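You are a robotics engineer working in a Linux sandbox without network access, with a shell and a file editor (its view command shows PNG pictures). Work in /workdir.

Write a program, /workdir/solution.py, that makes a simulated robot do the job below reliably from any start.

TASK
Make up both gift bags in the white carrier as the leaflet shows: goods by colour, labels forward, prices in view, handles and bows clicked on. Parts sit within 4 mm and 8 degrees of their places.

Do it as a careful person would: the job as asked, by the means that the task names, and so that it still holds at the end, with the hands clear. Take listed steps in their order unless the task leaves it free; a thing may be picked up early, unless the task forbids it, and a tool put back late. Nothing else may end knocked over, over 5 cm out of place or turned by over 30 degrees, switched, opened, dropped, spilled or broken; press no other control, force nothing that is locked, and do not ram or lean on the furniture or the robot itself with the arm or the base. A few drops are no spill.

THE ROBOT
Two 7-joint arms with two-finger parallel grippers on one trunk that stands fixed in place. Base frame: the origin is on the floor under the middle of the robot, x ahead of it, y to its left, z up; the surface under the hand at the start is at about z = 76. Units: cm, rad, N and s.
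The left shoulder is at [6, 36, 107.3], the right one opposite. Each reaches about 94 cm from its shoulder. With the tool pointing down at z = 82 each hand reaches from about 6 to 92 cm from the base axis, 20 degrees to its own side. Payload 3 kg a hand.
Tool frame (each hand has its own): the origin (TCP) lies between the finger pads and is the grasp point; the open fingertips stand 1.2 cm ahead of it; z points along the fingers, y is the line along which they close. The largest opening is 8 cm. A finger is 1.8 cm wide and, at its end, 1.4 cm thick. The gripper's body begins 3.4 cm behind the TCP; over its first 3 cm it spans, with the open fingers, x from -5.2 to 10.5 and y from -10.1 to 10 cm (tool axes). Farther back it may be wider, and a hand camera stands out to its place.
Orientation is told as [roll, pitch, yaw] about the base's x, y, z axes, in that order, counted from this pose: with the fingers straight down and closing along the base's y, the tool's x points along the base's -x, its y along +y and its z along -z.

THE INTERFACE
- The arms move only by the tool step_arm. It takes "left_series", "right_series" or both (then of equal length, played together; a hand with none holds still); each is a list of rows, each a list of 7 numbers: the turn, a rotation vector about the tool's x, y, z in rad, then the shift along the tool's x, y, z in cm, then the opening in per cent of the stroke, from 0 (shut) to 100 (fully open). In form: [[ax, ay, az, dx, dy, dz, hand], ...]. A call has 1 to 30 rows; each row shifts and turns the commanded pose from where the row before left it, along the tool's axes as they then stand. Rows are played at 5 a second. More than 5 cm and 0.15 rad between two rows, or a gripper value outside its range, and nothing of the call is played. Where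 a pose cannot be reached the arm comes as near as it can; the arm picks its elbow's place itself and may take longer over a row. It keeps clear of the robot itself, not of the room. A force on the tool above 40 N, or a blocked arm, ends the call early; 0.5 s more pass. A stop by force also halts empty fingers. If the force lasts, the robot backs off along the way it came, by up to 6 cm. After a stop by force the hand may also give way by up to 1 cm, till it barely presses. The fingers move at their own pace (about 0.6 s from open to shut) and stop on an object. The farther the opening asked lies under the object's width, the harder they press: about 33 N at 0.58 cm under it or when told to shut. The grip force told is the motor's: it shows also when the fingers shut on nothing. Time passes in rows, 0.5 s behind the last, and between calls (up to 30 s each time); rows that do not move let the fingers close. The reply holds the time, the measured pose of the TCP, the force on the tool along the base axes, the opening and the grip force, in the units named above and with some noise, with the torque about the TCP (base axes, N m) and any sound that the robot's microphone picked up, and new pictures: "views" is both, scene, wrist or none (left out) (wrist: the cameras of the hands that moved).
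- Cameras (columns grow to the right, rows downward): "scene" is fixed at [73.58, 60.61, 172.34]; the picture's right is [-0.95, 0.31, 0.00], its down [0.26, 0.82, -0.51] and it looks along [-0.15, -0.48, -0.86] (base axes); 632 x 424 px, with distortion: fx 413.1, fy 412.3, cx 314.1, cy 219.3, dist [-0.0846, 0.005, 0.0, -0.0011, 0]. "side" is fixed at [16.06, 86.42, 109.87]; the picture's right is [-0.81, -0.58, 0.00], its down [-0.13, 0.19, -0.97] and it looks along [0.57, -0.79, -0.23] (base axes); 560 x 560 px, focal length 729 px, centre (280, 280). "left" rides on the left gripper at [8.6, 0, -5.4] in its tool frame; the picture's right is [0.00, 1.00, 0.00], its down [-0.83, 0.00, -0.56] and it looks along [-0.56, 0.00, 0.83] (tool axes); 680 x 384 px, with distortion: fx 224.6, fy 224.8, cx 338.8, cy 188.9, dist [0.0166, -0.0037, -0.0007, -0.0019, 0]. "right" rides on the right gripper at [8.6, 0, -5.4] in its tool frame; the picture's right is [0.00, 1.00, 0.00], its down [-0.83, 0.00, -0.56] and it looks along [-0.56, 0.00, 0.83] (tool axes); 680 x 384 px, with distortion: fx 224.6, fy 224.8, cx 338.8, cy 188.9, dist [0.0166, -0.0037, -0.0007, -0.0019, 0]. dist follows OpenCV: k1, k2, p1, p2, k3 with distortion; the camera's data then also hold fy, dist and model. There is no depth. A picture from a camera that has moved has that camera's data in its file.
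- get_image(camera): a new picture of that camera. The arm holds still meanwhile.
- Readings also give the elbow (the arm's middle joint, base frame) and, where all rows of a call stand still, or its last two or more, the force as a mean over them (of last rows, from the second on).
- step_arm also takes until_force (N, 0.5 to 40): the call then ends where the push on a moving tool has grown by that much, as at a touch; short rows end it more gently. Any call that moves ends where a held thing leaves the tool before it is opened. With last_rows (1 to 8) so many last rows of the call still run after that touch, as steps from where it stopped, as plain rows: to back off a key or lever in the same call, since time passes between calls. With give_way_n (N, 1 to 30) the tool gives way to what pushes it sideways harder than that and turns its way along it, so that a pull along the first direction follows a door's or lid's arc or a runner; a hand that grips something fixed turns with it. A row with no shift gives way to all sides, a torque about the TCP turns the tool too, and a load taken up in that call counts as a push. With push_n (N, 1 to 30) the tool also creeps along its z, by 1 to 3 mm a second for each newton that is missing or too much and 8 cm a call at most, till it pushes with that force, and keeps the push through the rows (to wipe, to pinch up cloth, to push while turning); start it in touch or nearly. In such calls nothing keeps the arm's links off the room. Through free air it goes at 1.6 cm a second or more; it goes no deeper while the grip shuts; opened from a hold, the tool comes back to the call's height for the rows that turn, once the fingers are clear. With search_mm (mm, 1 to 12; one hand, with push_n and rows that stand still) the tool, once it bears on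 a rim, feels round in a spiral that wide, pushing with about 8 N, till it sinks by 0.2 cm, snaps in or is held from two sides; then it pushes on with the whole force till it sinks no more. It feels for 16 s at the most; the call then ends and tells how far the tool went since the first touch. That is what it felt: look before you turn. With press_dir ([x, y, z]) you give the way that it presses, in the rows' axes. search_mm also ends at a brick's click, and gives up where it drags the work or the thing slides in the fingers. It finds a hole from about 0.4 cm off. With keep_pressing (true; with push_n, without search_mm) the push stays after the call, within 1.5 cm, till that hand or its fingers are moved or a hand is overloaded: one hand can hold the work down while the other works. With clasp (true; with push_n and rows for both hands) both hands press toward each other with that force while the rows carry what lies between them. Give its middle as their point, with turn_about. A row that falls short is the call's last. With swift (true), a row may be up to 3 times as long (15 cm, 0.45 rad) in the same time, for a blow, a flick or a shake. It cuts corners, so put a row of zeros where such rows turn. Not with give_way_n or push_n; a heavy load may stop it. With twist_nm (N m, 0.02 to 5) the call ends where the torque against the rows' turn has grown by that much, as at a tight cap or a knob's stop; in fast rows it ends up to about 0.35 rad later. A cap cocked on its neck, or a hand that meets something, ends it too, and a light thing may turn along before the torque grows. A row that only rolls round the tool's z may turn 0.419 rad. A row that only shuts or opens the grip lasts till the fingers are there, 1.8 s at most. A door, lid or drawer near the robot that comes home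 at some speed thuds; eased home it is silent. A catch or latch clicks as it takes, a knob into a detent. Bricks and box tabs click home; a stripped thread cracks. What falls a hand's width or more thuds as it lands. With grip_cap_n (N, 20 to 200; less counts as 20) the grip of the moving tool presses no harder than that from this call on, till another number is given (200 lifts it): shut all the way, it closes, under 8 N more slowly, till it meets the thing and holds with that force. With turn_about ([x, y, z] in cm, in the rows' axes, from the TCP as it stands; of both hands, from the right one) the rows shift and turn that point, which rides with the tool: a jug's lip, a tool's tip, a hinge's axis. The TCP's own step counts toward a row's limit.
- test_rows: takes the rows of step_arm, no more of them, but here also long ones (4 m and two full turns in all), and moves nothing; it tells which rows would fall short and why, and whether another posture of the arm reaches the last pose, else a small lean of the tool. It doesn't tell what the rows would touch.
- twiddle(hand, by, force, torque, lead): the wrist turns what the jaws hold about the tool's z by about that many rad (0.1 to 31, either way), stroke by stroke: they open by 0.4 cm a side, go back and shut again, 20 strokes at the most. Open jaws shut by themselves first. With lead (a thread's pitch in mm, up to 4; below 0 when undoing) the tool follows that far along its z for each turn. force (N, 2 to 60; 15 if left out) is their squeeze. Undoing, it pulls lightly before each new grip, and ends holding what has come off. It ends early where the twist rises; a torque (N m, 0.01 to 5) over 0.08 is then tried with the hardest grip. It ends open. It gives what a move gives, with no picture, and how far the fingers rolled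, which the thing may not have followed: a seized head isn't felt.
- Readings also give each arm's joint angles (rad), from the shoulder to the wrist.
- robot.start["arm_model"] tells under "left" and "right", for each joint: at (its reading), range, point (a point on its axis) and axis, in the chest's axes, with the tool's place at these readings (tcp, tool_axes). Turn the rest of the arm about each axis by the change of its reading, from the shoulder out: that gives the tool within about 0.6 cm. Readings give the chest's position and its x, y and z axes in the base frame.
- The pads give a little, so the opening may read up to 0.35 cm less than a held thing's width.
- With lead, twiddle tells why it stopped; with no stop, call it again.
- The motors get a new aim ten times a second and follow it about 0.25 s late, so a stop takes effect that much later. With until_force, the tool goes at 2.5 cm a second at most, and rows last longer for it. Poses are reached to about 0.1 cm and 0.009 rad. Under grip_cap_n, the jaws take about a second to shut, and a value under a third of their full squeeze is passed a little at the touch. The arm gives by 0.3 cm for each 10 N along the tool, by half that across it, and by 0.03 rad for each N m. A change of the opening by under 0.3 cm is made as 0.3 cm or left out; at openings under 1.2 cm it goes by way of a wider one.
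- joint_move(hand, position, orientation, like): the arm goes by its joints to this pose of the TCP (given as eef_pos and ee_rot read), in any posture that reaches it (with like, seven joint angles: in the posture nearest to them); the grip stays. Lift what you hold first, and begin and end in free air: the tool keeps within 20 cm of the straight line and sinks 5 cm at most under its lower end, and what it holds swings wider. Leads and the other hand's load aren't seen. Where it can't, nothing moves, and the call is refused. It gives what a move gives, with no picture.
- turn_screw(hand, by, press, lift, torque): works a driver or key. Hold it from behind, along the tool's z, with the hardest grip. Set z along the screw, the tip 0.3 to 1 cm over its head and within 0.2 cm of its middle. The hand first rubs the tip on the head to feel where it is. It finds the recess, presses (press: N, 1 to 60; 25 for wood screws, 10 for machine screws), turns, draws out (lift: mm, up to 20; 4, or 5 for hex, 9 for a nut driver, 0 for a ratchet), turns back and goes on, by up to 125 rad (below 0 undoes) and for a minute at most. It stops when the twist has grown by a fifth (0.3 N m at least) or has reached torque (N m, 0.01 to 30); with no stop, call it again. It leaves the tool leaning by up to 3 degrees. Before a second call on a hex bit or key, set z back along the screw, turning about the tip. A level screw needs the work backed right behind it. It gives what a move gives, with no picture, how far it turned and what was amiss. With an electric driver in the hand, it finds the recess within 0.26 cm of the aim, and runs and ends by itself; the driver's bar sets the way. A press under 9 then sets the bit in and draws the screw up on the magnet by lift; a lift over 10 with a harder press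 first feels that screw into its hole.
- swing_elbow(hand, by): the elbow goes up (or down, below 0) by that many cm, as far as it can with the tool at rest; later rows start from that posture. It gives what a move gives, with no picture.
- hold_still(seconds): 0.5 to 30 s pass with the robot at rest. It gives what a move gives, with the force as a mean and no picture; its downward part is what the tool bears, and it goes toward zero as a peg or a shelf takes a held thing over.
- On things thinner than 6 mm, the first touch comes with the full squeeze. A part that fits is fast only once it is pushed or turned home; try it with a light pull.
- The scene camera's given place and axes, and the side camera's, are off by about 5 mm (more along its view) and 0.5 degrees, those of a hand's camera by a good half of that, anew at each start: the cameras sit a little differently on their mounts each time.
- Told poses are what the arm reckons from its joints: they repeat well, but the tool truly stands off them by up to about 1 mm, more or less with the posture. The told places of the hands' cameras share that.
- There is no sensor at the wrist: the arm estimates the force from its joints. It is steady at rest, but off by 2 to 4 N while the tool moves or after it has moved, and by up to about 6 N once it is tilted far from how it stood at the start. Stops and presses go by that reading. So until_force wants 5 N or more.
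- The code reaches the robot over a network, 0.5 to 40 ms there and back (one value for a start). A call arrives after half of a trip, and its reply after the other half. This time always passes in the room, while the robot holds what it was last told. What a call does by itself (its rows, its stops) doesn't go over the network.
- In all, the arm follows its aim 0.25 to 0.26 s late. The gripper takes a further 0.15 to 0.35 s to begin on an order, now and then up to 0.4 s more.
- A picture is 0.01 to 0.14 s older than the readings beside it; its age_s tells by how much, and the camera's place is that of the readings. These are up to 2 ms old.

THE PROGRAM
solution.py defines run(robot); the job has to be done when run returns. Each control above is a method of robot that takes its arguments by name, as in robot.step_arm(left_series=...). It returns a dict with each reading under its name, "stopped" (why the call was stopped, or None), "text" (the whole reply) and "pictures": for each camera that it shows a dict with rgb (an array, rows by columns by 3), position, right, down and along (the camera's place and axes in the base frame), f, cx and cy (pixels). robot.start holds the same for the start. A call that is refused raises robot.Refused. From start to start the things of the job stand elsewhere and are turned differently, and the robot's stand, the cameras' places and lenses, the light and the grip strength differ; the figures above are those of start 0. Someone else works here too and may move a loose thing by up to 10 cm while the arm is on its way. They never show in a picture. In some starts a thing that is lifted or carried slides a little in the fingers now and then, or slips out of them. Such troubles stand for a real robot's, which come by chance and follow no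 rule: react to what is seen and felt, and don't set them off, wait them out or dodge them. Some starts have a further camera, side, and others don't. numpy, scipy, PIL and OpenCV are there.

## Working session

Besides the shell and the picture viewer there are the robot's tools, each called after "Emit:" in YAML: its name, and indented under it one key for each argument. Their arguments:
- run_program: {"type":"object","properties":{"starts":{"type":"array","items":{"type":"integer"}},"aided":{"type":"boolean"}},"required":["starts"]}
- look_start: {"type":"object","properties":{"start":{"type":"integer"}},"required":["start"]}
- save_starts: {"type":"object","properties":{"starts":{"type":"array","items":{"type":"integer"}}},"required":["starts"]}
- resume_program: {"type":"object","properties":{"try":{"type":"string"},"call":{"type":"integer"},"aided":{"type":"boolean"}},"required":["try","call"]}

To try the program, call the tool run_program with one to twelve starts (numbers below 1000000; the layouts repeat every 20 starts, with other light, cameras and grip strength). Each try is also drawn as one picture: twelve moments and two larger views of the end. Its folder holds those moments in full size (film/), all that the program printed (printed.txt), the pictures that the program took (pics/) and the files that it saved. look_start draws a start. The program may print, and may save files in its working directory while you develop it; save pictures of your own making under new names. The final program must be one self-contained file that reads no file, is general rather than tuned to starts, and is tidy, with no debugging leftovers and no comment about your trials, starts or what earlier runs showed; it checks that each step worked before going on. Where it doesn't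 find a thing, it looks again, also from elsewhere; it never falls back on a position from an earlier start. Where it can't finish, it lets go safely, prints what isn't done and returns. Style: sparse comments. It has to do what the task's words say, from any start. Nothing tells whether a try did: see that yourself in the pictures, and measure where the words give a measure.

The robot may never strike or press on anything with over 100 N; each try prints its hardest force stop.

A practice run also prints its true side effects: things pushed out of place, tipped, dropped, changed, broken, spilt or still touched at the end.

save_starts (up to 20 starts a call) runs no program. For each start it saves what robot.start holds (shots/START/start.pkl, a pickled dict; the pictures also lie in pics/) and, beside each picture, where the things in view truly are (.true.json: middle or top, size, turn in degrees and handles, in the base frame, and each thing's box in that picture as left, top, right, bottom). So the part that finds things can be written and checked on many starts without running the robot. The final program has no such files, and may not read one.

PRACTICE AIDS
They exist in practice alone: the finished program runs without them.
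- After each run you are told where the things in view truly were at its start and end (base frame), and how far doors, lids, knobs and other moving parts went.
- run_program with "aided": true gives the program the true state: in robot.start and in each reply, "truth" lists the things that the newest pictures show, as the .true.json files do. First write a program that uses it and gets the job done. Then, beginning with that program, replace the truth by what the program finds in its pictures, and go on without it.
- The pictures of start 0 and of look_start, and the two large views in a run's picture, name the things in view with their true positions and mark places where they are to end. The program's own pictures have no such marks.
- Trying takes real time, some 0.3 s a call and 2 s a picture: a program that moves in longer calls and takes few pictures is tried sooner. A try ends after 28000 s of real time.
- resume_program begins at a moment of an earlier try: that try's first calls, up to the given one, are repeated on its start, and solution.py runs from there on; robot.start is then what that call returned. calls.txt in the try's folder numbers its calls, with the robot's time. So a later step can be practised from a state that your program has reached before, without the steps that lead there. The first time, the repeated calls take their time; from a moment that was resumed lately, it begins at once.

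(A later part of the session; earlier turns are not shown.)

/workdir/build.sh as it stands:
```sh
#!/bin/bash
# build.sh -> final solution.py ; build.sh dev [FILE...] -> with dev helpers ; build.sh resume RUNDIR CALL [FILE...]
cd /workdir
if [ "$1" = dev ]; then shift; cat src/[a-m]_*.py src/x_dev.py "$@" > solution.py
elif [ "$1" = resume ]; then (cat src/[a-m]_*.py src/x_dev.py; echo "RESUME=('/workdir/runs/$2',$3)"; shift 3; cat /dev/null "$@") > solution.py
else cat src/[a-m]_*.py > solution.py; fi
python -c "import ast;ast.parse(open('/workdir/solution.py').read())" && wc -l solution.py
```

```bash
cd /workdir && sed -n '1560,2002p' solution.py
```

```text
    """

    def __init__(self, rig, part, goal, shunned, slack):
        self.rig, self.part, self.goal, self.slack, self.options = rig, part, goal, slack, list(grasps(part.kind))
        self.spaces, self.count = [rig.space(arm, part, alone=True) for arm in rig.arms], len(self.options)
        self.fits = lru_cache(None)(lambda i, j: passable(self.options[i], self.options[j], slack * (i == self.count)))
        if part.holder:
            self.options.append(part.holder.grasp._replace(frame=inv(part.holder.grip)))
        self.uses = np.array([[g.use for g in self.options]] * 2)
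        self.penalty = np.array([[2.0 * sum(a is arm and g is grasp for a, g in shunned) for grasp in self.options] for arm in rig.arms])
        if part.holder:
            self.penalty[1 - rig.arms.index(part.holder), -1] = np.inf
            self.now = np.where(np.arange(len(self.options)) == self.count, self.penalty, np.inf)
        else:
            fit_for = np.where(self.uses == SEATS, part.pose[2, 2] > 0.7, not standing(part.pose))
            fit_for |= (self.uses != RESCUES) & (part.kind not in BOTTLES)
            self.now = self.holds(part.pose, lift_of(part), fit_for) + self.penalty
        seating = (self.uses == SEATS) & np.isfinite(self.penalty)
        self.last = np.where(seating, 0, np.inf) if goal is None else self.holds(goal, HOVER[part.kind], seating)

    def holds(self, pose, rise, wanted, spaces=None):
        cost = np.full(wanted.shape, np.inf)
        for row, space, wish in zip(cost, spaces or self.spaces, wanted):
            index = np.nonzero(wish)[0]
            for slack, index in ((self.slack, index[index < self.count]), (1, index[index >= self.count])):
                row[index] = holds([self.options[i] for i in index], pose, rise, space, slack)
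        return cost

    def step(self, costs, extra, *action):
        k, i = np.unravel_index(costs.argmin(), costs.shape)
        return Step(costs[k, i] + extra, self.rig.arms[k], self.options[i], *action)

    def best(self):
        step = self.step(self.now + self.last, np.inf if self.goal is None else 0, "seat")
        self.last[:, self.count:] = np.inf
        if np.isinf(step.cost) or step.cost > 6 and not self.part.holder:
            if self.goal is not None and self.part.kind in ("flag", "pouf", "handle", "bow"):
                step = min([step, *self.passes()], key=lambda s: s.cost)
            if step.cost > 12 or step.action == "seat":
                step = min([step, *self.rests()], key=lambda s: s.cost)
        return step if np.isfinite(step.cost) else None

    def onward(self):
        """What is left to do, for each grasp by which the part might be picked up lying."""
        cost = np.full(self.last.shape, np.inf)
        for k, i in np.argwhere(self.uses[:, :self.count] == CARRIES):
            erects = self.part.kind == "pouf" and self.options[i].frame[2, 2] < -0.6
            if erects or self.part.kind in BOTTLES or self.goal is None:
                cost[k, i] = 6
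            else:
                cost[k, i] = next((3 + self.last[1 - k, j] for j in cheapest(self.last[1 - k], 8) if self.fits(i, j)), np.inf)
        return cost

    def rests(self):
        kind, steps = self.part.kind, []
        bags = [Thing("bags", None, t.pose, BAGS) for t in self.rig.known() if t.kind == "carrier" and not t.guests]
        later = kind == "bow" and bags and [self.rig.space(arm, self.part, alone=True, also=bags) for arm in self.rig.arms]
        for tip in AT_REST.get(kind, ()) if np.isfinite(self.now).any() else ():
            onward, leeway = self.onward() if tip else self.last, shift(0, 0, 0.6 * (kind == "bow"))
            for poses in free_places(self.rig, self.part, tip, self.spaces[0], 0 if self.goal is not None else self.part.middle[1]):
                for pose in poses:
                    put = self.now + self.holds(leeway @ pose, LIFT[kind], np.isfinite(self.now))
                    if np.isfinite(put).any():
                        after = (self.holds(pose, LIFT[kind], np.isfinite(onward), later) + onward).min()
                        steps.append(self.step(put, 3 + after, "rest", pose))
                if any(s.cost < self.now.min() + onward.min() + 8 for s in steps):
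                    return steps
        return steps

    def passes(self):
        options, ways, now = self.options, [], np.where(self.uses == SHIFTS, np.inf, self.now)
        first, last = ([cheapest(row, 14) for row in costs] for costs in (now, self.last + self.penalty))
        for k in (0, 1):
            ways += [(now[k, i] + self.last[1 - k, j] + self.penalty[1 - k, j] + 3, k, i, j) for i in first[k] for j in last[1 - k]]
            ways += [(now[k, i] + self.last[k, j] + options[m].cost + self.penalty[1 - k, m] + 7, k, i, m, j)
                     for i in first[k] for j in last[k] for m in np.nonzero(self.uses[k, :self.count] < RESCUES)[0]]
        meet = lru_cache(None)(lambda k, i, j: self.meeting(k, options[i], options[j]))
        for cost, k, *chain in sorted(ways):
            pairs = list(zip(chain, chain[1:]))
            if all(self.fits(*pair) for pair in pairs) and all(meet((k + n) % 2, *pair) is not None for n, pair in enumerate(pairs)):
                return [Step(cost, self.rig.arms[k], options[chain[0]], "pass", meet(k, *pairs[0]), options[chain[1]], self.slack)]
            if meet.cache_info().currsize > 25:
                break
        return []

    def meeting(self, k, given, taken):
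        """A pose of the part in free air at which both arms hold it with ease."""
        turns = Rotation.random(500, random_state=1).as_matrix()
        ways = turns @ np.array([given.frame[:3, 2], taken.frame[:3, 2]])[::1 - 2 * k].T
        turns = turns[np.argsort(ways[:, 1, 0] - ways[:, 1, 1] + 0.6 * ways[:, 2].sum(1) - 0.6 * ways[:, 0].sum(1))[:90]]
        middle = (given.frame[:3, 3] + taken.frame[:3, 3]) / 2
        for place in ((self.rig.brink + 6, 0, 101), (self.rig.brink + 6, 0, 108), (52, 0, 108)):
            poses = np.array([frame(place - R @ middle, R) for R in turns])
            cost, balls = np.zeros(len(poses)), []
            sides = ((self.spaces[k], given), (self.spaces[1 - k], taken))
            for space, grasp in sides:
                (q, ok), (away, also) = (postures(space.arm.name, poses @ grasp.frame @ shift(0, 0, -d), 0.08) for d in (0, STANDOFF))
                cost += np.where(ok & also & (space.arm_room(q) > 2), np.maximum(strain(q), strain(away)), np.inf)
                balls.append(links(space.arm.name, q)[1])
            cost[np.linalg.norm(balls[0][:, :, None] - balls[1][:, None], axis=3).min((1, 2)) < 2 * Space.BALL + 6] = np.inf
            for i in cheapest(cost, None):
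                if all(space.hand_room(poses[i] @ grasp.frame @ shift(0, 0, -d), grasp.opening) > 2
                       for space, grasp in sides for d in (0, STANDOFF)) and self.spaces[0].room(poses[i], self.part.shape) > 2:
                    return poses[i]
        return None


def plan(rig, part, goal, shunned=()):
    """The next step for a part, with less and less room to spare if there is no other way; or None."""
    step = next(filter(None, (Plan(rig, part, goal, shunned, slack).best() for slack in (0, 0.6, 1))), None)
    return step if step or part.holder or part.host or standing(part.pose) else plan_drag(rig, part, goal)


def plan_drag(rig, part, goal):
    """A way to draw a lying part, with shut fingertips pressed on it, to where it can be picked up; or None."""
    start, skin = part.pose, apply(part.pose, part.shape.skin)
    spaces, top = [rig.space(arm, part, alone=True) for arm in rig.arms], skin[np.argmin(
        np.linalg.norm(skin - part.middle - 6 * EZ, axis=1))]
    pads = [g._replace(frame=inv(start) @ g.frame) for a in range(0, 180, 30)
            for g in pinches(top, turn(EZ, a)[:3, 0], -EZ, fan(50, 25), 0, 0, back=1.2)]
    touch = np.array([holds(pads, start, 4, space, 0.6) for space in spaces])
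    room = lambda move: spaces[0].room(moved(start, move + 0.4 * EZ), part.shape)
    moves = np.array([far * turn(EZ, a)[:3, 0] for a in range(0, 360, 15) for far in (4, 7, 10, 14, 19, 25)])
    places, tried = (part.middle + moves) * (1, 1, 0) + TABLE * EZ, []
    cost = np.linalg.norm(places[:, :2] - (62, 0), axis=1) / 25 + np.linalg.norm(moves, axis=1) / 12 \
        + 15 / spaces[0].tree.query(places + 11 * EZ)[0].clip(1, 10)
    cost[(places[:, 0] < rig.brink + 4) | np.isnan(ground(rig, places)) | np.isinf(touch.min())] = np.inf
    for move in moves[cheapest(cost, None)]:
        if len(tried) > 11 or any(np.linalg.norm(move - other) < 3.5 for other in tried) or \
                any(room(by) < min(room(0 * move), 0.2) - 0.1 for by in np.linspace(move, 0 * move, 12)):
            continue
        tried.append(move)
        costs = touch + sum(np.array([holds(pads, moved(start, f * move), 4, space, 0.6) for space in spaces]) for f in (0.3, 0.6, 1))
        part.pose = moved(start, move)
        onward = np.isfinite(costs.min()) and Plan(rig, part, goal, (), 0.8).best()
        part.pose = start
        if onward:
            k, i = np.unravel_index(costs.argmin(), costs.shape)
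            return Step(onward.cost + 10, rig.arms[k], pads[i], "drag", moved(start, move))
    return None


def ground(rig, points):
    """The height of the bare cloth or board at points of the table top; nan where there is neither."""
    bare, seen = np.zeros((2, len(points)))
    for view in rig.overview:
        shown = view.shows(points) & (unit(view.pose[:3, 3] - points)[:, 2] > 0.8)
        bare, seen = bare + shown * (sample(view.pale, view.project(points)[:, None])[:, 0] > 0.6), seen + shown
    heights = np.where(bare > 0.6 * seen, TABLE, np.nan)
    for stand in rig.known():
        if stand.kind in ("tray", "board"):
            heights[(np.abs(apply(inv(stand.pose), points)[:, :2]) < stand.shape.high[:2]).all(1)] = TABLE + 0.8
    return heights


def free_places(rig, part, tip, space, side):
    """For a few places with room for a part that is tipped so, the handiest first: the poses it can have there."""
    shape, corner = SHAPES[part.kind], np.array([36, -66, TABLE])
    tipped = turn(EX, tip) @ frame(-shape.middle)
    tipped = shift(0, 0, -apply(tipped, shape.corners)[:, 2].min()) @ tipped
    heights = ground(rig, corner + np.c_[np.argwhere(np.ones((60, 133))), np.zeros(60 * 133)]).reshape(60, 133)
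    places = np.array([(x, y, TABLE) for x in np.arange(50, 80, 2.0) for y in np.arange(-50, 51, 2.0)])
    room = space.tree.query(places + (0, 0, 4.5))[0]
    cost = np.abs(places[:, 1] - side) / 10 + np.abs(places[:, 0] - 62) / 10 + 3 / np.clip(room - 3.5, 0.1, 6)
    foot, done = apply(tipped, shape.skin[::5]) * (1, 1, 0), []
    foot += 1.5 * unit(foot)
    for place in places[np.argsort(cost)]:
        if len(done) < 6 and all(np.linalg.norm(place - other) > 8 for other in done):
            poses = []
            for yaw in range(-180, 180, 30):
                under = heights[tuple(np.round(apply(upright(*place, yaw), foot) - corner).astype(int).T[:2])]
                if np.ptp(under) == 0 and space.room(upright(*place[:2], under[0] + 1.2, yaw) @ tipped, shape) > 1:
                    poses.append(upright(*place[:2], under[0], yaw) @ tipped)
            if len(poses) > (1 if shape.radius > 9 else 3):
                done.append(place)
                yield poses


# ---------------------------------------------------------------- choosing where to look from

# Eye, target and roll of the left camera's first round of the table; the right one's is its mirror image.
ROUND = [((44, 52, 105), (72, 32, 78), 0), ((62, 46, 113), (70, 36, 76), 0), ((37, 26, 100), (75, 28, 81), 0),
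         ((66, 22, 114), (72, 29, 76), 30), ((46, 4, 104), (72, 26, 79), 0), ((62, 8, 112), (71, 8, 76), 0),
         ((43, 16, 103), (70, -6, 78), 0), ((56, 34, 116), (70, 14, 78), -50)]


@lru_cache(None)
def stations(distance):
    """Tool frames round a target at the origin, and the directions of their cameras from it."""
    frames, toward = [], []
    for azimuth, elevation in itertools.product(range(0, 360, 15), (8, 22, 36, 52, 70)):
        way = (turn(EZ, azimuth) @ turn(EY, -elevation))[:3, 0]
        for scale, roll, raised in itertools.product((1, 1.35, 1.8), (0, 180), (0, 18)):
            frames.append(facing(way * distance * scale, (0, 0, 0), roll, raised))
            toward.append(way * scale)
    return np.array(frames), np.array(toward)


def viewpoints(rig, arm, points, subjects, wish, distance, space):
    """Free tool frames and postures from which the camera sees the points; the wish rates directions to the eye."""
    frames, ways = stations(distance)
    cost = wish(unit(ways)) + 2 * (np.linalg.norm(ways, axis=1) - 1)
    frames = shift(*points.mean(0)) @ frames
    wrists = frames[:, :3, 3] - 20.7 * frames[:, :3, 2]
    room = np.minimum(space.ball_room(wrists), space.ball_room((wrists + 2 * frames[:, :3, 3]) / 3) + 3)
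    cost[(np.linalg.norm(wrists - SHOULDER[arm.name], axis=1) > 79) | (frames[:, 2, 2] > 0.2) | (room < 2)] = np.inf
    index = np.argsort(cost)[:min(300, np.isfinite(cost).sum())]
    if not len(index):
        return []
    q, ok = postures(arm.name, frames[index], 0.1)
    cost = cost[index] + strain(q) + 0.12 * np.linalg.norm(q - arm.joints, axis=1)
    cost[~ok | (space.arm_room(q) < 2)] = np.inf
    bodies = [(t.shape, t.pose) for t in rig.known(*subjects)] + arm.other.bodies()
    found = []
    for i in np.argsort(cost)[:np.isfinite(cost).sum()]:
        T = frames[index[i]]
        if len(found) > 2 and cost[i] >= found[2][0]:
            break
        room = space.hand_room(T, 8)
        if room > 1.7:
            eye = T @ CAMERA
            local, hidden = apply(inv(eye), points), np.zeros(len(points), bool)
            for shape, pose in (*bodies, (fingers(8), T)):
                hidden |= shape.hides(pose, eye[:3, 3], points, 0.2)
            hidden |= (np.abs(local[:, :2]) > local[:, 2:] * (1.4, 0.75)).any(1)
            if hidden.mean() < 0.7:
                found = sorted(found + [(cost[i] + 5 * hidden.mean() + 3 - room, T, q[i])], key=lambda f: f[0])
    return [f[1:] for f in found[:3]]


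def glances(rig, arm, points, subjects, count, distance=17, wish=None, taken=(), also=()):
    """Pictures of the points from places that differ from each other and from those of the views taken."""
    views, space = [], rig.space(arm, also=also)
    arm.opening = 8.0
    for _ in range(count):
        used = [unit(v.pose[:3, 3] - points.mean(0)) for v in (*taken, *views)]
        rate = lambda ways: (wish(ways) if wish else 0) + sum((4 * np.clip(ways @ u, 0, 1) ** 2 for u in used), 0 * ways[:, 0])
        if any(rig.reach(arm, *spot) for spot in viewpoints(rig, arm, points, subjects, rate, distance, space)):
            views.append(rig.shoot(arm))
    return views


def from_aside(ways):
    return 3 * ways[:, 2] ** 2


def from_above(ways):
    return 6 * (ways[:, 2] - 0.7) ** 2


def dots(thing, low=-np.inf, high=np.inf):
    """A few points spread over a thing, between two heights of its own."""
    skin = thing.shape.skin
    skin = skin[(skin[:, 2] >= low) & (skin[:, 2] <= high)]
    return apply(thing.pose, skin[::max(1, len(skin) // 40)])


def clutter(leaflet):
    """The crowded ends of the table, which the leaflet stands among."""
    zones = [((86, 100), (-24, 20), (0, 33)), ((79, 88), (-28, -19), (0, 12)), ((78, 92), (5, 30), (0, 32)),
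             ((70, 80), (7, 22), (0, 9)), ((-40, -21), (3, 20), (0, 32))]
    return Thing("clutter", None, leaflet.pose, Shape([box(*zone) for zone in zones], step=2.5))


def circuit(rig, lift=0):
    """A round of pictures, taken from above and in front of anything that may stand on the table."""
    views, arms = [], [arm for arm in rig.arms if not arm.load]
    if rig.known():
        rig.withdraw()
    for arm in arms:
        if arm.pose[0, 3] > 42:
            rig.must(rig.slide(arm, moved(arm.aim, (0, 0, max(0, 113 - arm.aim[2, 3]))), 20))
    with rig.wary([box((49, 110), (-80, 70), (TABLE, 97.5)), box((78, 110), (-80, 70), (TABLE, 109))]):
        rig.park(arms[-1])
        for arm in arms:
            mirror, arm.opening = np.array([1, arm.side, 1]), 8.0
            for eye, target, roll in ROUND:
                if rig.reach(arm, facing(np.add(eye, (0, 2 * lift, lift)) * mirror, target * mirror, roll * arm.side)):
                    views.append(rig.shoot(arm))
            rig.park(arm)
    return views


def take_stock(rig):
    """Calibrates the cameras and finds the things of the job, the plainest first, with a second round if one is missed."""
    wanted = [Thing(kind) for kind in ("leaflet", "carrier", "flag", "flag")]
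    wanted += [Thing(kind, colour) for kind in ("tote", "mist", "gel", "pouf", "handle", "bow") for colour in COLOURS]
    rig.things, rig.overview = wanted, circuit(rig)
    calibrate(rig.arms, rig.overview)
    for lift, margin in ((0, 0.17), (0, 0.16), (0, 0.08), (0, 0), (3, 0)):
        missed = [t for t in wanted if t.pose is None]
        if missed and lift:
            rig.overview += circuit(rig, lift)
        for thing in missed:
            find(thing, rig.overview, rig.known(), margin)
    for kind, held, slots in (("tray", "flag", FLAG_SLOTS), ("board", "handle", HANDLE_SLOTS)):
        rig.things.append(find_stand(kind, [t for t in rig.known() if t.kind == held], slots, rig.overview, rig.known()))
    survey_table(rig)


def survey_table(rig):
    """Notes the table's front edge, and its crowded ends."""
    rig.fences = [clutter(t) for t in rig.known() if t.kind == "leaflet"]
    xs = np.arange(42.0, 70)
    level = np.isfinite(ground(rig, np.array([(x, y, TABLE) for x in xs for y in range(-20, 21, 2)]))).reshape(len(xs), -1)
    rig.brink = xs[np.argmax(level.mean(1) > 0.5)]


# ---------------------------------------------------------------- keeping track of things

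# How far (cm, degrees) a thing may be off, along and about the table's axes, or the tool's if it is held.
RESTING, LYING, SHIFTED = (0.25, 0.25, 0.1, 0.3, 0.3, 1.5), (0.25, 0.25, 0.2, 2, 2, 2), (1, 1, 0.05, 0.3, 0.3, 6)
GRIPPED, SLIPPED, RELEASED = (0.2, 0.1, 0.2, 1.2, 2, 2), (1, 0.2, 1, 3, 15, 6), (0.2, 0.2, 0.15, 2, 2, 2.5)
GLANCED, SPONGY, PINCHED = (0.12, 0.12, 0.05, 0.2, 0.2, 0.4), (0.3, 0.3, 0.3, 3, 3, 3), (0.25, 0.1, 0.25, 2, 0.7, 0.7)
# The outline of a held pouf tells less about how it is turned than the fingers do.
ROUNDED, SLID = (0.2, 0.1, 0.2, 0.8, 0.8, 1.2), (1, 0.2, 1, 0.8, 0.8, 1.2)
# The least share of its edges that pictures bear out for a thing that is where it is thought to be.
SEEN = {"leaflet": 0.3, "carrier": 0.62, "tote": 0.42, "flag": 0.5, "pouf": 0.5, "gel": 0.33, "mist": 0.38,
        "handle": 0.42, "bow": 0.3}


def levelled(pose):
    return upright(*pose[:3, 3], heading(pose[:3, 0]))


def straighten(thing):
    """Takes a thing to be upright, with its top where it was measured."""
    top = shift(0, 0, thing.shape.high[2])
    thing.put(levelled(thing.pose @ top) @ inv(top))


def slips(part):
    """Poses that a part may have slid or swung to between the fingers: the likely ones, and the others."""
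    tool = part.holder.pose
    sag = unit(tool[2, :3] * (-1, 0, -1))
    likely, others = ([frame(far * sag) @ turn(EY, side * angle) for far in (0, 1, 2) for angle in angles for side in (1, -1)]
                      for angles in ((14, 32), (48, 64, 80)))
    likely += [frame(sag), frame(2 * sag), turn(EX, 16), turn(EX, -16)]
    others += [turn(EX, a) @ turn(EY, b) for a in (-32, -16, 16, 32) for b in (-32, -14, 14, 32)]
    return [[tool @ move @ part.holder.grip for move in moves] for moves in (likely, others)]


def track(thing, views, others, spread=None):
    """The belief that a thing has stayed put, unless a wider search explains the views clearly better."""
    held = thing.holder is not None
    anchor = thing.holder.pose if held else frame(thing.middle)
    if spread is None and held:
        spread = {"bow": SPONGY, "pouf": ROUNDED}.get(thing.kind, GRIPPED)
    elif spread is None:
        spread = RESTING if spread_for(thing, thing.pose) is UPRIGHT else LYING

    def trial(spread, start, reach):
        belief = Belief(thing, anchor, spread, start)
        fit([belief], views, others, reach)
        return belief

    if spread is GLANCED:
        return trial(spread, thing.pose, 8)
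    wide, ample = (SLID, 0.5) if thing.kind == "pouf" else (SLIPPED, max(0.48, SEEN.get(thing.kind, 0) + 0.12))
    stayed, rivals = trial(spread, thing.pose, 8), [trial(wide if held else SHIFTED, thing.pose, 20)]
    for poses, enough in zip(slips(thing), (ample, SEEN[thing.kind])) if held else ():
        if max(b.score for b in (stayed, *rivals)) < enough:
            rivals += [trial(SLIPPED, T, 14) for T in poses]
    if thing.kind == "pouf" and thing.host and stayed.score < SEEN["pouf"]:
        rivals += [trial(TUMBLED, thing.pose @ shift(0, 0, 1.5) @ turn(EX, -a) @ shift(0, 0, -1.5), 14) for a in (20, 35)]
    best = max(rivals, key=lambda b: b.score)
    return trial(spread, best.pose, 8) if best.score > stayed.score + 0.08 and best.support > stayed.support else stayed


def measure(things, views, others, spreads=None):
    """Updates things that the same views show, above all with respect to each other; returns those that are missed."""
    beliefs = []
    for thing, spread in zip(things, spreads or [None] * len(things)):
        beliefs.append(track(thing, views, others + [t for t in things if t is not thing], spread))
    if len(beliefs) > 1:
        fit(beliefs, views, others, 5, 0.1)
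    missed = []
    for belief in beliefs[::-1]:
        thing = belief.thing
        held, crowded = (0.55, 0.75) if thing.kind == "tote" else (0.85, 1)
        thing.clarity = belief.score / SEEN[thing.kind] / (held if thing.holder else crowded if len(thing.guests) > 1 else 1)
        if thing.clarity >= 1:
            thing.put(belief.pose)
        if thing.clarity < 1 and belief.support > 20 * belief.score or belief.support < 5:
            missed.append(thing)
    return missed[::-1]


def sharpen(bow, handle, views, others):
    """Sets a held bow by its clip alone, since the ribbon is too vague to aim by."""
    solids = SHAPES["bow"].solids[:3] + [Solid(s.corners, BULK) for s in bow.shape.solids[3:]]
    clip, pinch = Thing("bow", bow.colour, bow.pose, Shape(solids)), inv(bow.holder.grip)[:3, 3]
    marks, hub = [(0, y, z) for y in (-0.5, 0.5, 0) for z in (0.2, 0.35, 0.5, 0.65)], frame(pinch * (1, 0, 1))

    def forked(poses):
        """How clearly two prongs and the gap between them show; edges alone let one prong pass for the other."""
        points = np.array([apply(T, marks) for T in poses])
        own = np.mean([tint(sample(v.rgb, v.project(points)), bow.colour) for v in views], 0)
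        return own[:, :8].mean(1) - 0.3 * own[:, 8:].mean(1)

    leans = np.array([bow.pose @ frame(pinch) @ turn(EX, angle) @ inv(hub) for angle in fan(18, 0.5)])
    beliefs = [Belief(clip, T @ hub, PINCHED, T) for T in distinct(leans[np.argsort(-forked(leans))], (0, 0, 0), 3, 0.35)]
    for belief in beliefs:
        fit([belief], views, others + [handle], 6)
    best, bar = max(beliefs, key=lambda b: b.score + forked([b.pose])[0]), Belief(handle, frame(handle.middle), RESTING)
    fit([best, bar], views, others, 5, 0.1)
    bow.put(best.pose)
    handle.put(bar.pose)


def offset(part, goal):
    """How far (cm, degrees) a part's middle is from where it would be at the goal."""
    middle = frame(SHAPES[part.kind].middle)
    return apart(part.pose @ middle, goal @ middle)


def within(part, goal, far, wide):
    return np.less(offset(part, goal), (far, wide)).all()


def family(thing):
    return [thing] + [member for guest in thing.guests for member in family(guest)]


def audit(rig, views, wanted):
    """Checks on all that lies about, and searches for what has gone; tells whether the wanted thing is accounted for."""
    stands, moves, found = [t for t in rig.known() if t.kind in ("tray", "board")], [np.eye(4)], True
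    for thing in rig.known(*stands):
        if thing is wanted or not (thing.holder or thing.host):
            before, others = thing.pose, rig.known(*family(thing))
            shown = best_views(thing, before, views)
            missed = thing.adrift or (measure([thing], shown, others) if shown else thing is wanted)
            if missed and not find(thing, views, others, fallen=True) and thing is wanted:
                found = bool(shown) and not thing.adrift and thing.clarity > 0.7
            if not within(thing, before, 2, 180):
                thing.lodge(None)
                moves.append(levelled(thing.pose) @ inv(levelled(before)))
    for stand in stands:
        poses = [upright(*T[:2, 3], TABLE, heading(T[:3, 0])) for T in np.array(moves) @ stand.pose]
        stand.pose = max((refined(stand, T, views, rig.known(stand), SHIFTED) for T in poses), key=lambda b: b.score).pose
    return found
```

```bash
cd /workdir && sed -n '2002,2366p' solution.py
```

```text
# ---------------------------------------------------------------- handling the parts

# How high above its seat a part meets the rim that it has to pass.
ENTRY = {"tote": 1.45, "flag": 2.5, "pouf": 2.5, "gel": 9.05, "mist": 9.05, "handle": 2.55, "bow": 1.2}
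CLICKING = ("handle", "bow")
SETBACKS = 4


class Astray(Trouble):
    """A thing is not where it was thought to be."""

    def __init__(self, thing, what):
        super().__init__(f"the {thing.name} {what}")
        self.thing = thing


def grips(arm, grasp):
    least = 0.3 if grasp.use == SHIFTS else 0.45 * grasp.width - 0.03
    return least < arm.width < grasp.width + 0.8 and (arm.opening == 0 or arm.squeeze > 1)


def sidesteps(kind):
    """The small changes of place to try in turn for a part that sticks; the first and the last are none."""
    along, across, farther = ([frame(s * step) for s in (1, -1)] for step in (0.17 * EX, 0.17 * EY, 0.45 * EY))
    about = [turn(EZ, s * (1.3 if kind in ("tote", "handle") else 4)) for s in (-1, 1)]
    return [np.eye(4), *across, *(about + across + farther + about if kind == "bow" else along + about), np.eye(4)]


class Job:
    def __init__(self, rig):
        self.rig, self.shunned, self.redone, self.trusted, self.inspected = rig, [], [], None, None

    def measure(self, views, *things, spreads=None):
        return measure(things, views, self.rig.known(*things), spreads)

    def expect(self, views, *things, spreads=None):
        """Measures things that must be there. One that was just found anew, or shows dimly in a hand, is trusted once."""
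        trusted, self.trusted = self.trusted, None
        for thing in self.measure(views, *things, spreads=spreads):
            if thing is not trusted:
                self.trusted = thing if thing.holder and thing.clarity > 0.75 else None
                raise Astray(thing, "is not where it was")

    def look(self, thing, points, count, distance, views=()):
        """More pictures of a thing, by the nearer free hand if it can take them."""
        rig, found = self.rig, []
        for arm in sorted(rig.arms, key=lambda arm: -arm.side * thing.middle[1]):
            if len(found) < max(2, count - 1) and not arm.load:
                if not arm.other.load:
                    rig.clear(arm)
                found += glances(rig, arm, points, [thing], count - len(found), distance, from_above, [*views, *found])
        return [*views, *found]

    def seek(self, thing):
        """Looks for a thing round where it was last; if it has gone from there, all over the table."""
        rig, line = self.rig, [thing]
        if thing.pose is None:
            found = find(thing, circuit(rig, 2), rig.known(), fallen=True)
        else:
            while line[0].host:
                line.insert(0, line[0].host)
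            rig.withdraw()
            with rig.wary([lathe([(13, 0), (13, thing.shape.high[2])], BULK, 12)], shift(*thing.middle[:2], TABLE)):
                before, views = line[0].pose, self.look(line[0], ring(*thing.middle[:2], TABLE + 4, 7, 12), 5, 26)
            found = not any(t.adrift or self.measure(views, t) for t in line) and within(line[0], before, 1.5, 180)
            found = found or audit(rig, views + circuit(rig), thing)
            if thing.host and not within(thing, thing.host.pose @ thing.seat, 0.8, 8):
                thing.placed = False
        if not found:
            thing.lodge(None)
            thing.pose, thing.adrift = None, False
            raise Trouble(f"the {thing.name} was not found")
        self.trusted = thing

    def inspect(self, part):
        """Finds a part's pose anew from close by, for those that can lie in ways that look alike from afar."""
        before, views = part.pose, self.look(part, dots(part), 5, 2.4 * part.shape.radius)
        others = self.rig.known(part)
        lead = refined(part, before, views, others, spread_for(part, before)).score - SURE[part.kind] - 0.05
        if not find(part, views, others, max(lead, 0)) or not within(part, before, 4, 181):
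            part.put(before)
            self.expect(views, part)
        self.inspected = part.pose

    def nip(self, arm, grasp):
        """Closes the jaws on a bow's edges till they press lightly; squeezed hard, it would twist and jam on a finger."""
        for opening in np.arange(grasp.width - 1, 3.4, -0.5):
            self.rig.set_jaws(arm, opening)
            self.rig.play(arm, [], 2)
            if arm.squeeze > 2.5:
                return

    def take(self, arm, part, grasp):
        """Shuts the hand on a part that it stands off from."""
        rig, goal = self.rig, part.pose @ grasp.frame
        for away, speed, force in ((STANDOFF - 1.5, 6, None), (1.5, 2.5, 7), (0, 1.5, 6)):
            # The force reading is rough, so a touch counts only if it comes twice.
            target = goal @ shift(0, 0, -away)
            if all(apart(arm.pose, target)[0] > 0.4 and rig.creep(arm, target, speed, until_force=force) for _ in range(2)):
                break
        if apart(arm.pose, goal)[0] < 0.4:
            if part.kind == "bow" and grasp.use == SHIFTS:
                self.nip(arm, grasp)
            else:
                rig.set_jaws(arm, 0)
            if grips(arm, grasp):
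                part.lodge(None)
                arm.load, arm.grasp, part.holder = part, grasp, arm
                part.put(part.pose)
                part.squash(arm.width / grasp.width)
                return
        self.shunned.append((arm, grasp))
        rig.set_jaws(arm, grasp.opening)
        rig.slide(arm, goal @ shift(0, 0, -STANDOFF), 6)
        raise Astray(part, "could not be taken")

    def let_go(self, arm):
        arm.disown()
        self.rig.set_jaws(arm, arm.grasp.opening)
        self.rig.slide(arm, arm.aim @ shift(0, 0, -STANDOFF), 6)

    def still_held(self, arm):
        part = arm.load
        if part and not grips(arm, arm.grasp):
            part.adrift = True
            self.let_go(arm)
            raise Astray(part, "slipped out of the hand")

    def stand_off(self, arm, part, grasp):
        arm.opening = grasp.opening
        if not self.rig.reach(arm, part.pose @ grasp.frame @ shift(0, 0, -STANDOFF)):
            self.shunned.append((arm, grasp))
            raise Trouble(f"no free way for the {arm.name} hand")

    def fetch(self, part, step):
        rig, arm, lift = self.rig, step.arm, lift_of(part)
        rig.clear(arm)
        self.stand_off(arm, part, step.grasp)
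        view, board = rig.shoot(arm), next((t for t in rig.known() if t.kind == "board"), None)
        self.expect([view], part, spreads=[GLANCED])
        part.origin, socketed = part.pose, part.kind == "handle" and standing(part.pose) and not part.host
        self.take(arm, part, step.grasp)
        if board and socketed:
            self.draw_out(arm, board, view)
        else:
            rig.must(rig.slide(arm, moved(arm.aim, (0, 0, lift)), 5))
            self.still_held(arm)

    def draw_out(self, arm, board, before):
        """Lifts a handle well clear of its board. Should it jam and take the board along, both are set down again."""
        rig, handle, start = self.rig, arm.load, arm.aim

        def lying_flat(view):
            belief = Belief(board, frame(board.middle), RESTING)
            fit([belief], [view], rig.known(board), 12)
            return belief

        least = lying_flat(before).score - 0.15
        for extra in (0, 2.5):
            stop = rig.slide(arm, moved(start, (0, 0, LIFT["handle"] + extra)), 5)
            rig.must(not rig.fell_short(stop) and stop)
            self.still_held(arm)
            flat = lying_flat(rig.shoot(arm))
            if flat.score < least and flat.support > 60 * flat.score:
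                rig.slide(arm, start, 2.5, until_force=12)
                self.let_go(arm)
                handle.put(handle.origin)
                raise Astray(handle, "jammed in its board")

    def drag(self, part, step):
        rig, arm, touch = self.rig, step.arm, part.pose @ step.grasp.frame
        rig.clear(arm)
        self.stand_off(arm, part, step.grasp)
        any(rig.creep(arm, moved(touch, (0, 0, height)), speed, until_force=force)
            for height, speed, force in ((2, 4, None), (-0.8, 1.5, 6)))
        rig.slide(arm, moved(arm.aim, (step.pose - part.pose)[:3, 3]), 2.5, until_force=20, push_n=9,
                  press_dir=(-arm.aim[2, :3]).tolist())
        rig.slide(arm, moved(arm.aim, (0, 0, 4)), 4, still=2)
        arm.aim, part.pose, part.adrift = arm.pose, step.pose, True
        self.seek(part)

    def carry(self, part, pose):
        arm = part.holder
        self.rig.clear(arm)
        self.rig.must(not self.rig.reach(arm, pose @ inv(arm.grip)) and f"no free way for the {part.name}")
        self.still_held(arm)

    def watch(self, part, host=None, drop=0):
        """Measures a held part by pictures from both hands; tells whether it is held much as was thought."""
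        rig, arm, before = self.rig, part.holder, part.pose
        things, count, wish = [part, host] if host else [part], 2, from_aside
        points = np.vstack([dots(part)] + [dots(t, t.shape.high[2] - 3) for t in things[1:]])
        subjects, aiming = things, host and part.kind == "bow"
        if aiming:
            points, subjects, count = apply(part.pose, ring(0, 0, 0.6, 1.2, 16)), [host], 3
            wish = lambda ways: 2 * from_aside(ways) + 1.5 * (ways @ host.pose[:3, 1]) ** 2
        elif part.kind in BOTTLES:
            wish = lambda ways: from_aside(ways) + 1.2 * ways @ part.pose[:3, 1]
        sweep = [Thing("hand", None, moved(arm.pose, (0, 0, -f * drop)), PALM) for f in (0.5, 1)]
        views = [rig.shoot(arm)]
        views += glances(rig, arm.other, points, subjects, count, 17, wish, views, sweep)
        self.still_held(arm)
        if not part.faced:
            self.measure(views, part)
            orient(part, views, rig.known(part))
        self.expect(views, *things)
        if aiming:
            sharpen(part, host, views, rig.known(*things))
        return within(part, before, 1.5, 10)

    def rest(self, part, pose, careful=True):
        rig, arm, lift = self.rig, part.holder, LIFT[part.kind]
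        self.carry(part, moved(pose, (0, 0, lift)))
        careful = careful and standing(pose)
        if careful and not self.watch(part, drop=lift):
            return
        any(rig.creep(arm, moved(pose, (0, 0, height)) @ inv(arm.grip), speed, until_force=6)
            for height, speed in ((lift - 0.5, 2.5), (1, 2.5), (-1, 1)))
        self.let_go(arm)
        part.put(moved(pose, (part.pose - pose)[:3, 3] * (1, 1, 0)))
        if careful:
            self.expect([rig.shoot(a) for a in rig.arms], part)

    def hand_over(self, part, step):
        rig, giver, taker = self.rig, part.holder, part.holder.other
        self.carry(part, step.pose)
        if self.watch(part) and passable(giver.grasp._replace(frame=inv(giver.grip)), step.taken, step.slack):
            self.stand_off(taker, part, step.taken)
            self.still_held(giver)
            self.expect([rig.shoot(a) for a in rig.arms], part, spreads=[GLANCED])
            self.take(taker, part, step.taken)
            self.let_go(giver)
            self.still_held(taker)

    def lower(self, part, goal):
        """Lets a part down over the goal till it touches; returns how high above the goal that is."""
        rig, arm, entry = self.rig, part.holder, ENTRY[part.kind]
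        height = lambda: part.pose[2, 3] - goal[2, 3]
        for level, speed in ((height(), 2.5), (entry + 1.2, 2.5), (entry + 0.3, 1.5), (entry - 0.8, 1), (0.7, 2.5), (-1, 1)):
            for _ in range(4):
                stop = level < height() + 0.3 and rig.creep(arm, moved(goal, (0, 0, level)) @ inv(arm.grip), speed, until_force=6)
                if not rig.fell_short(stop):
                    break
            if stop:
                break
        self.still_held(arm)
        return height()

    def press(self, part, clicks):
        """Presses a part home, harder each time; tells whether it has clicked or else withstands a light pull."""
        rig, arm = self.rig, part.holder
        for force in (13, 21, 31):
            if rig.clicks == clicks:
                rig.slide(arm, moved(arm.aim, (0, 0, -0.4 - force / 12)), 0.8, until_force=force)
        if rig.clicks > clicks:
            return True
        home, loads = arm.pose, []
        for height in (0.1, 1):
            rig.slide(arm, moved(home, (0, 0, height)), 1, still=3)
            loads.append(arm.force[2])
        rig.slide(arm, home, 1, until_force=12)
        return loads[1] < min(loads[0], 0) - 3.5

    def insert(self, part, goal):
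        """Lets a lined-up part down into its seat, and presses it home if it is to click; tells whether it went."""
        rig, arm, clicks, least = self.rig, part.holder, self.rig.clicks, np.inf
        for sidestep in sidesteps(part.kind):
            if np.isfinite(least):
                rig.must(rig.slide(arm, moved(arm.aim, (0, 0, 0.8)), 2.5))
            height = self.lower(part, goal @ sidestep)
            if height < 0.45 or rig.clicks > clicks:
                break
            if height < least - 0.12:
                least, goal = height, goal @ sidestep
        if part.kind in CLICKING:
            return rig.clicks > clicks or -0.7 < height < 0.95 and self.press(part, clicks)
        return -0.7 < height < 0.45

    def seat(self, part, host, seat):
        rig, arm, hover, before = self.rig, part.holder, HOVER[part.kind], host.pose
        self.carry(part, moved(host.pose @ seat, (0, 0, hover)))
        steady = self.watch(part, host, hover)
        straighten(host)
        if not within(host, before, 0.7, 5):
            host.put(before)
            raise Astray(host, "has moved")
        if steady and not part.faced:
            part.put(part.pose @ turn(EZ, 120 if part.kind == "mist" else 180))
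        elif steady:
            goal = host.pose @ seat
            rig.must(rig.creep(arm, moved(goal, (0, 0, hover)) @ inv(arm.grip)))
            if not self.insert(part, goal):
                rig.slide(arm, moved(arm.aim, (0, 0, hover - part.pose[2, 3] + goal[2, 3])), 4)
                raise Trouble(f"the {part.name} did not go in")
            self.let_go(arm)
            if not self.verify(part, host, seat, part.kind in CLICKING):
                raise Astray(part, "is not in its seat")

    def dropped_in(self, part, host, seat, clicked):
        """Looks whether a part that slipped out over its seat has dropped into it."""
        goal = host.pose @ seat
        if np.linalg.norm((part.pose - goal)[:2, 3]) > 1.5:
            return False
        part.put(goal)
        if part.kind in BOTTLES:
            orient(part, self.look(part, dots(part), 4, 20), self.rig.known(part))
        part.adrift = not self.verify(part, host, seat, clicked)
        if part.adrift or part.kind in CLICKING and not clicked:
            part.lodge(*(None, None) if part.adrift else (host, seat))
        return not part.adrift

    def verify(self, part, host, seat, fast):
        """Tells whether a part is in its seat. If it isn't fast there, and sits askew, it is to be set anew, twice at most."""
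        part.lodge(host, seat)
        views, left, stood = [self.rig.shoot(a) for a in self.rig.arms], part.pose, host.pose
        for closer in (False, True):
            if closer:
                host.put(stood)
                part.put(left)
                views = self.look(part, dots(part, part.shape.middle[2]), 3, 17, views)
            lost = part in self.measure(views, part, host, spreads=(RELEASED, None))
            straighten(host)
            part.placed = fast or not lost and within(part, host.pose @ seat, 0.3 if part.kind == "pouf" else 0.7, 6)
            part.askew = not part.placed
            if part.placed:
                return True
        part.placed = self.redone.count(part) > 1 and not lost
        self.redone.append(part)
        return not lost

    def jolted(self, bottle):
        """Looks at the loose goods next to a bottle that has toppled; tells whether any have to be set anew."""
        near = [t for t in self.rig.known() if t.placed and t.kind in ("flag", "pouf")
                and np.linalg.norm((t.middle - bottle.middle)[:2]) < 20]
        for part in near:
            part.adrift = not self.verify(part, part.host, part.seat, False)
        return not all(part.placed for part in near)

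    def advance(self, part, host, seat):
        """Plans a part's way anew, and does the first step of it."""
        vague = part.kind == "bow" or not part.faced or not standing(part.pose)
        if vague and not (part.holder or part.host) and part.pose is not self.inspected:
            self.inspect(part)
        step = plan(self.rig, part, host and host.pose @ seat, self.shunned)
        if step is None:
            raise Astray(part, "cannot be handled as it is")
        if step.action == "drag":
            self.drag(part, step)
        elif not part.holder:
            self.fetch(part, step)
        elif step.action == "rest":
            self.rest(part, step.pose)
        elif step.action == "pass":
            self.hand_over(part, step)
        else:
            self.seat(part, host, seat)

    def install(self, part, host=None, seat=None):
        """Works a part into its seat or, with no host, to where it is handy."""
        self.shunned, astray, setbacks, clicks = [], part if part.pose is None or part.adrift else None, 0, self.rig.clicks
        for _ in range(25):
            try:
                if part.holder and setbacks:
                    self.rig.play(part.holder, [], 3)
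```

```bash
cd /workdir && grep -ln "zlib" src/*.py; sed -i '/^import zlib$/d' src/a_*.py && ./build.sh; diff solution.py tmp/solution_047.py; python -c "import solution; print('ok')"; cp solution.py tmp/solution_048.py; cp -r src tmp/src_048
df -h /workdir | tail -1
```

```text
src/a_geom.py
2463 solution.py
2a3
> import zlib
ok
/dev/vda        252G  5.4G   76G   7% /
```

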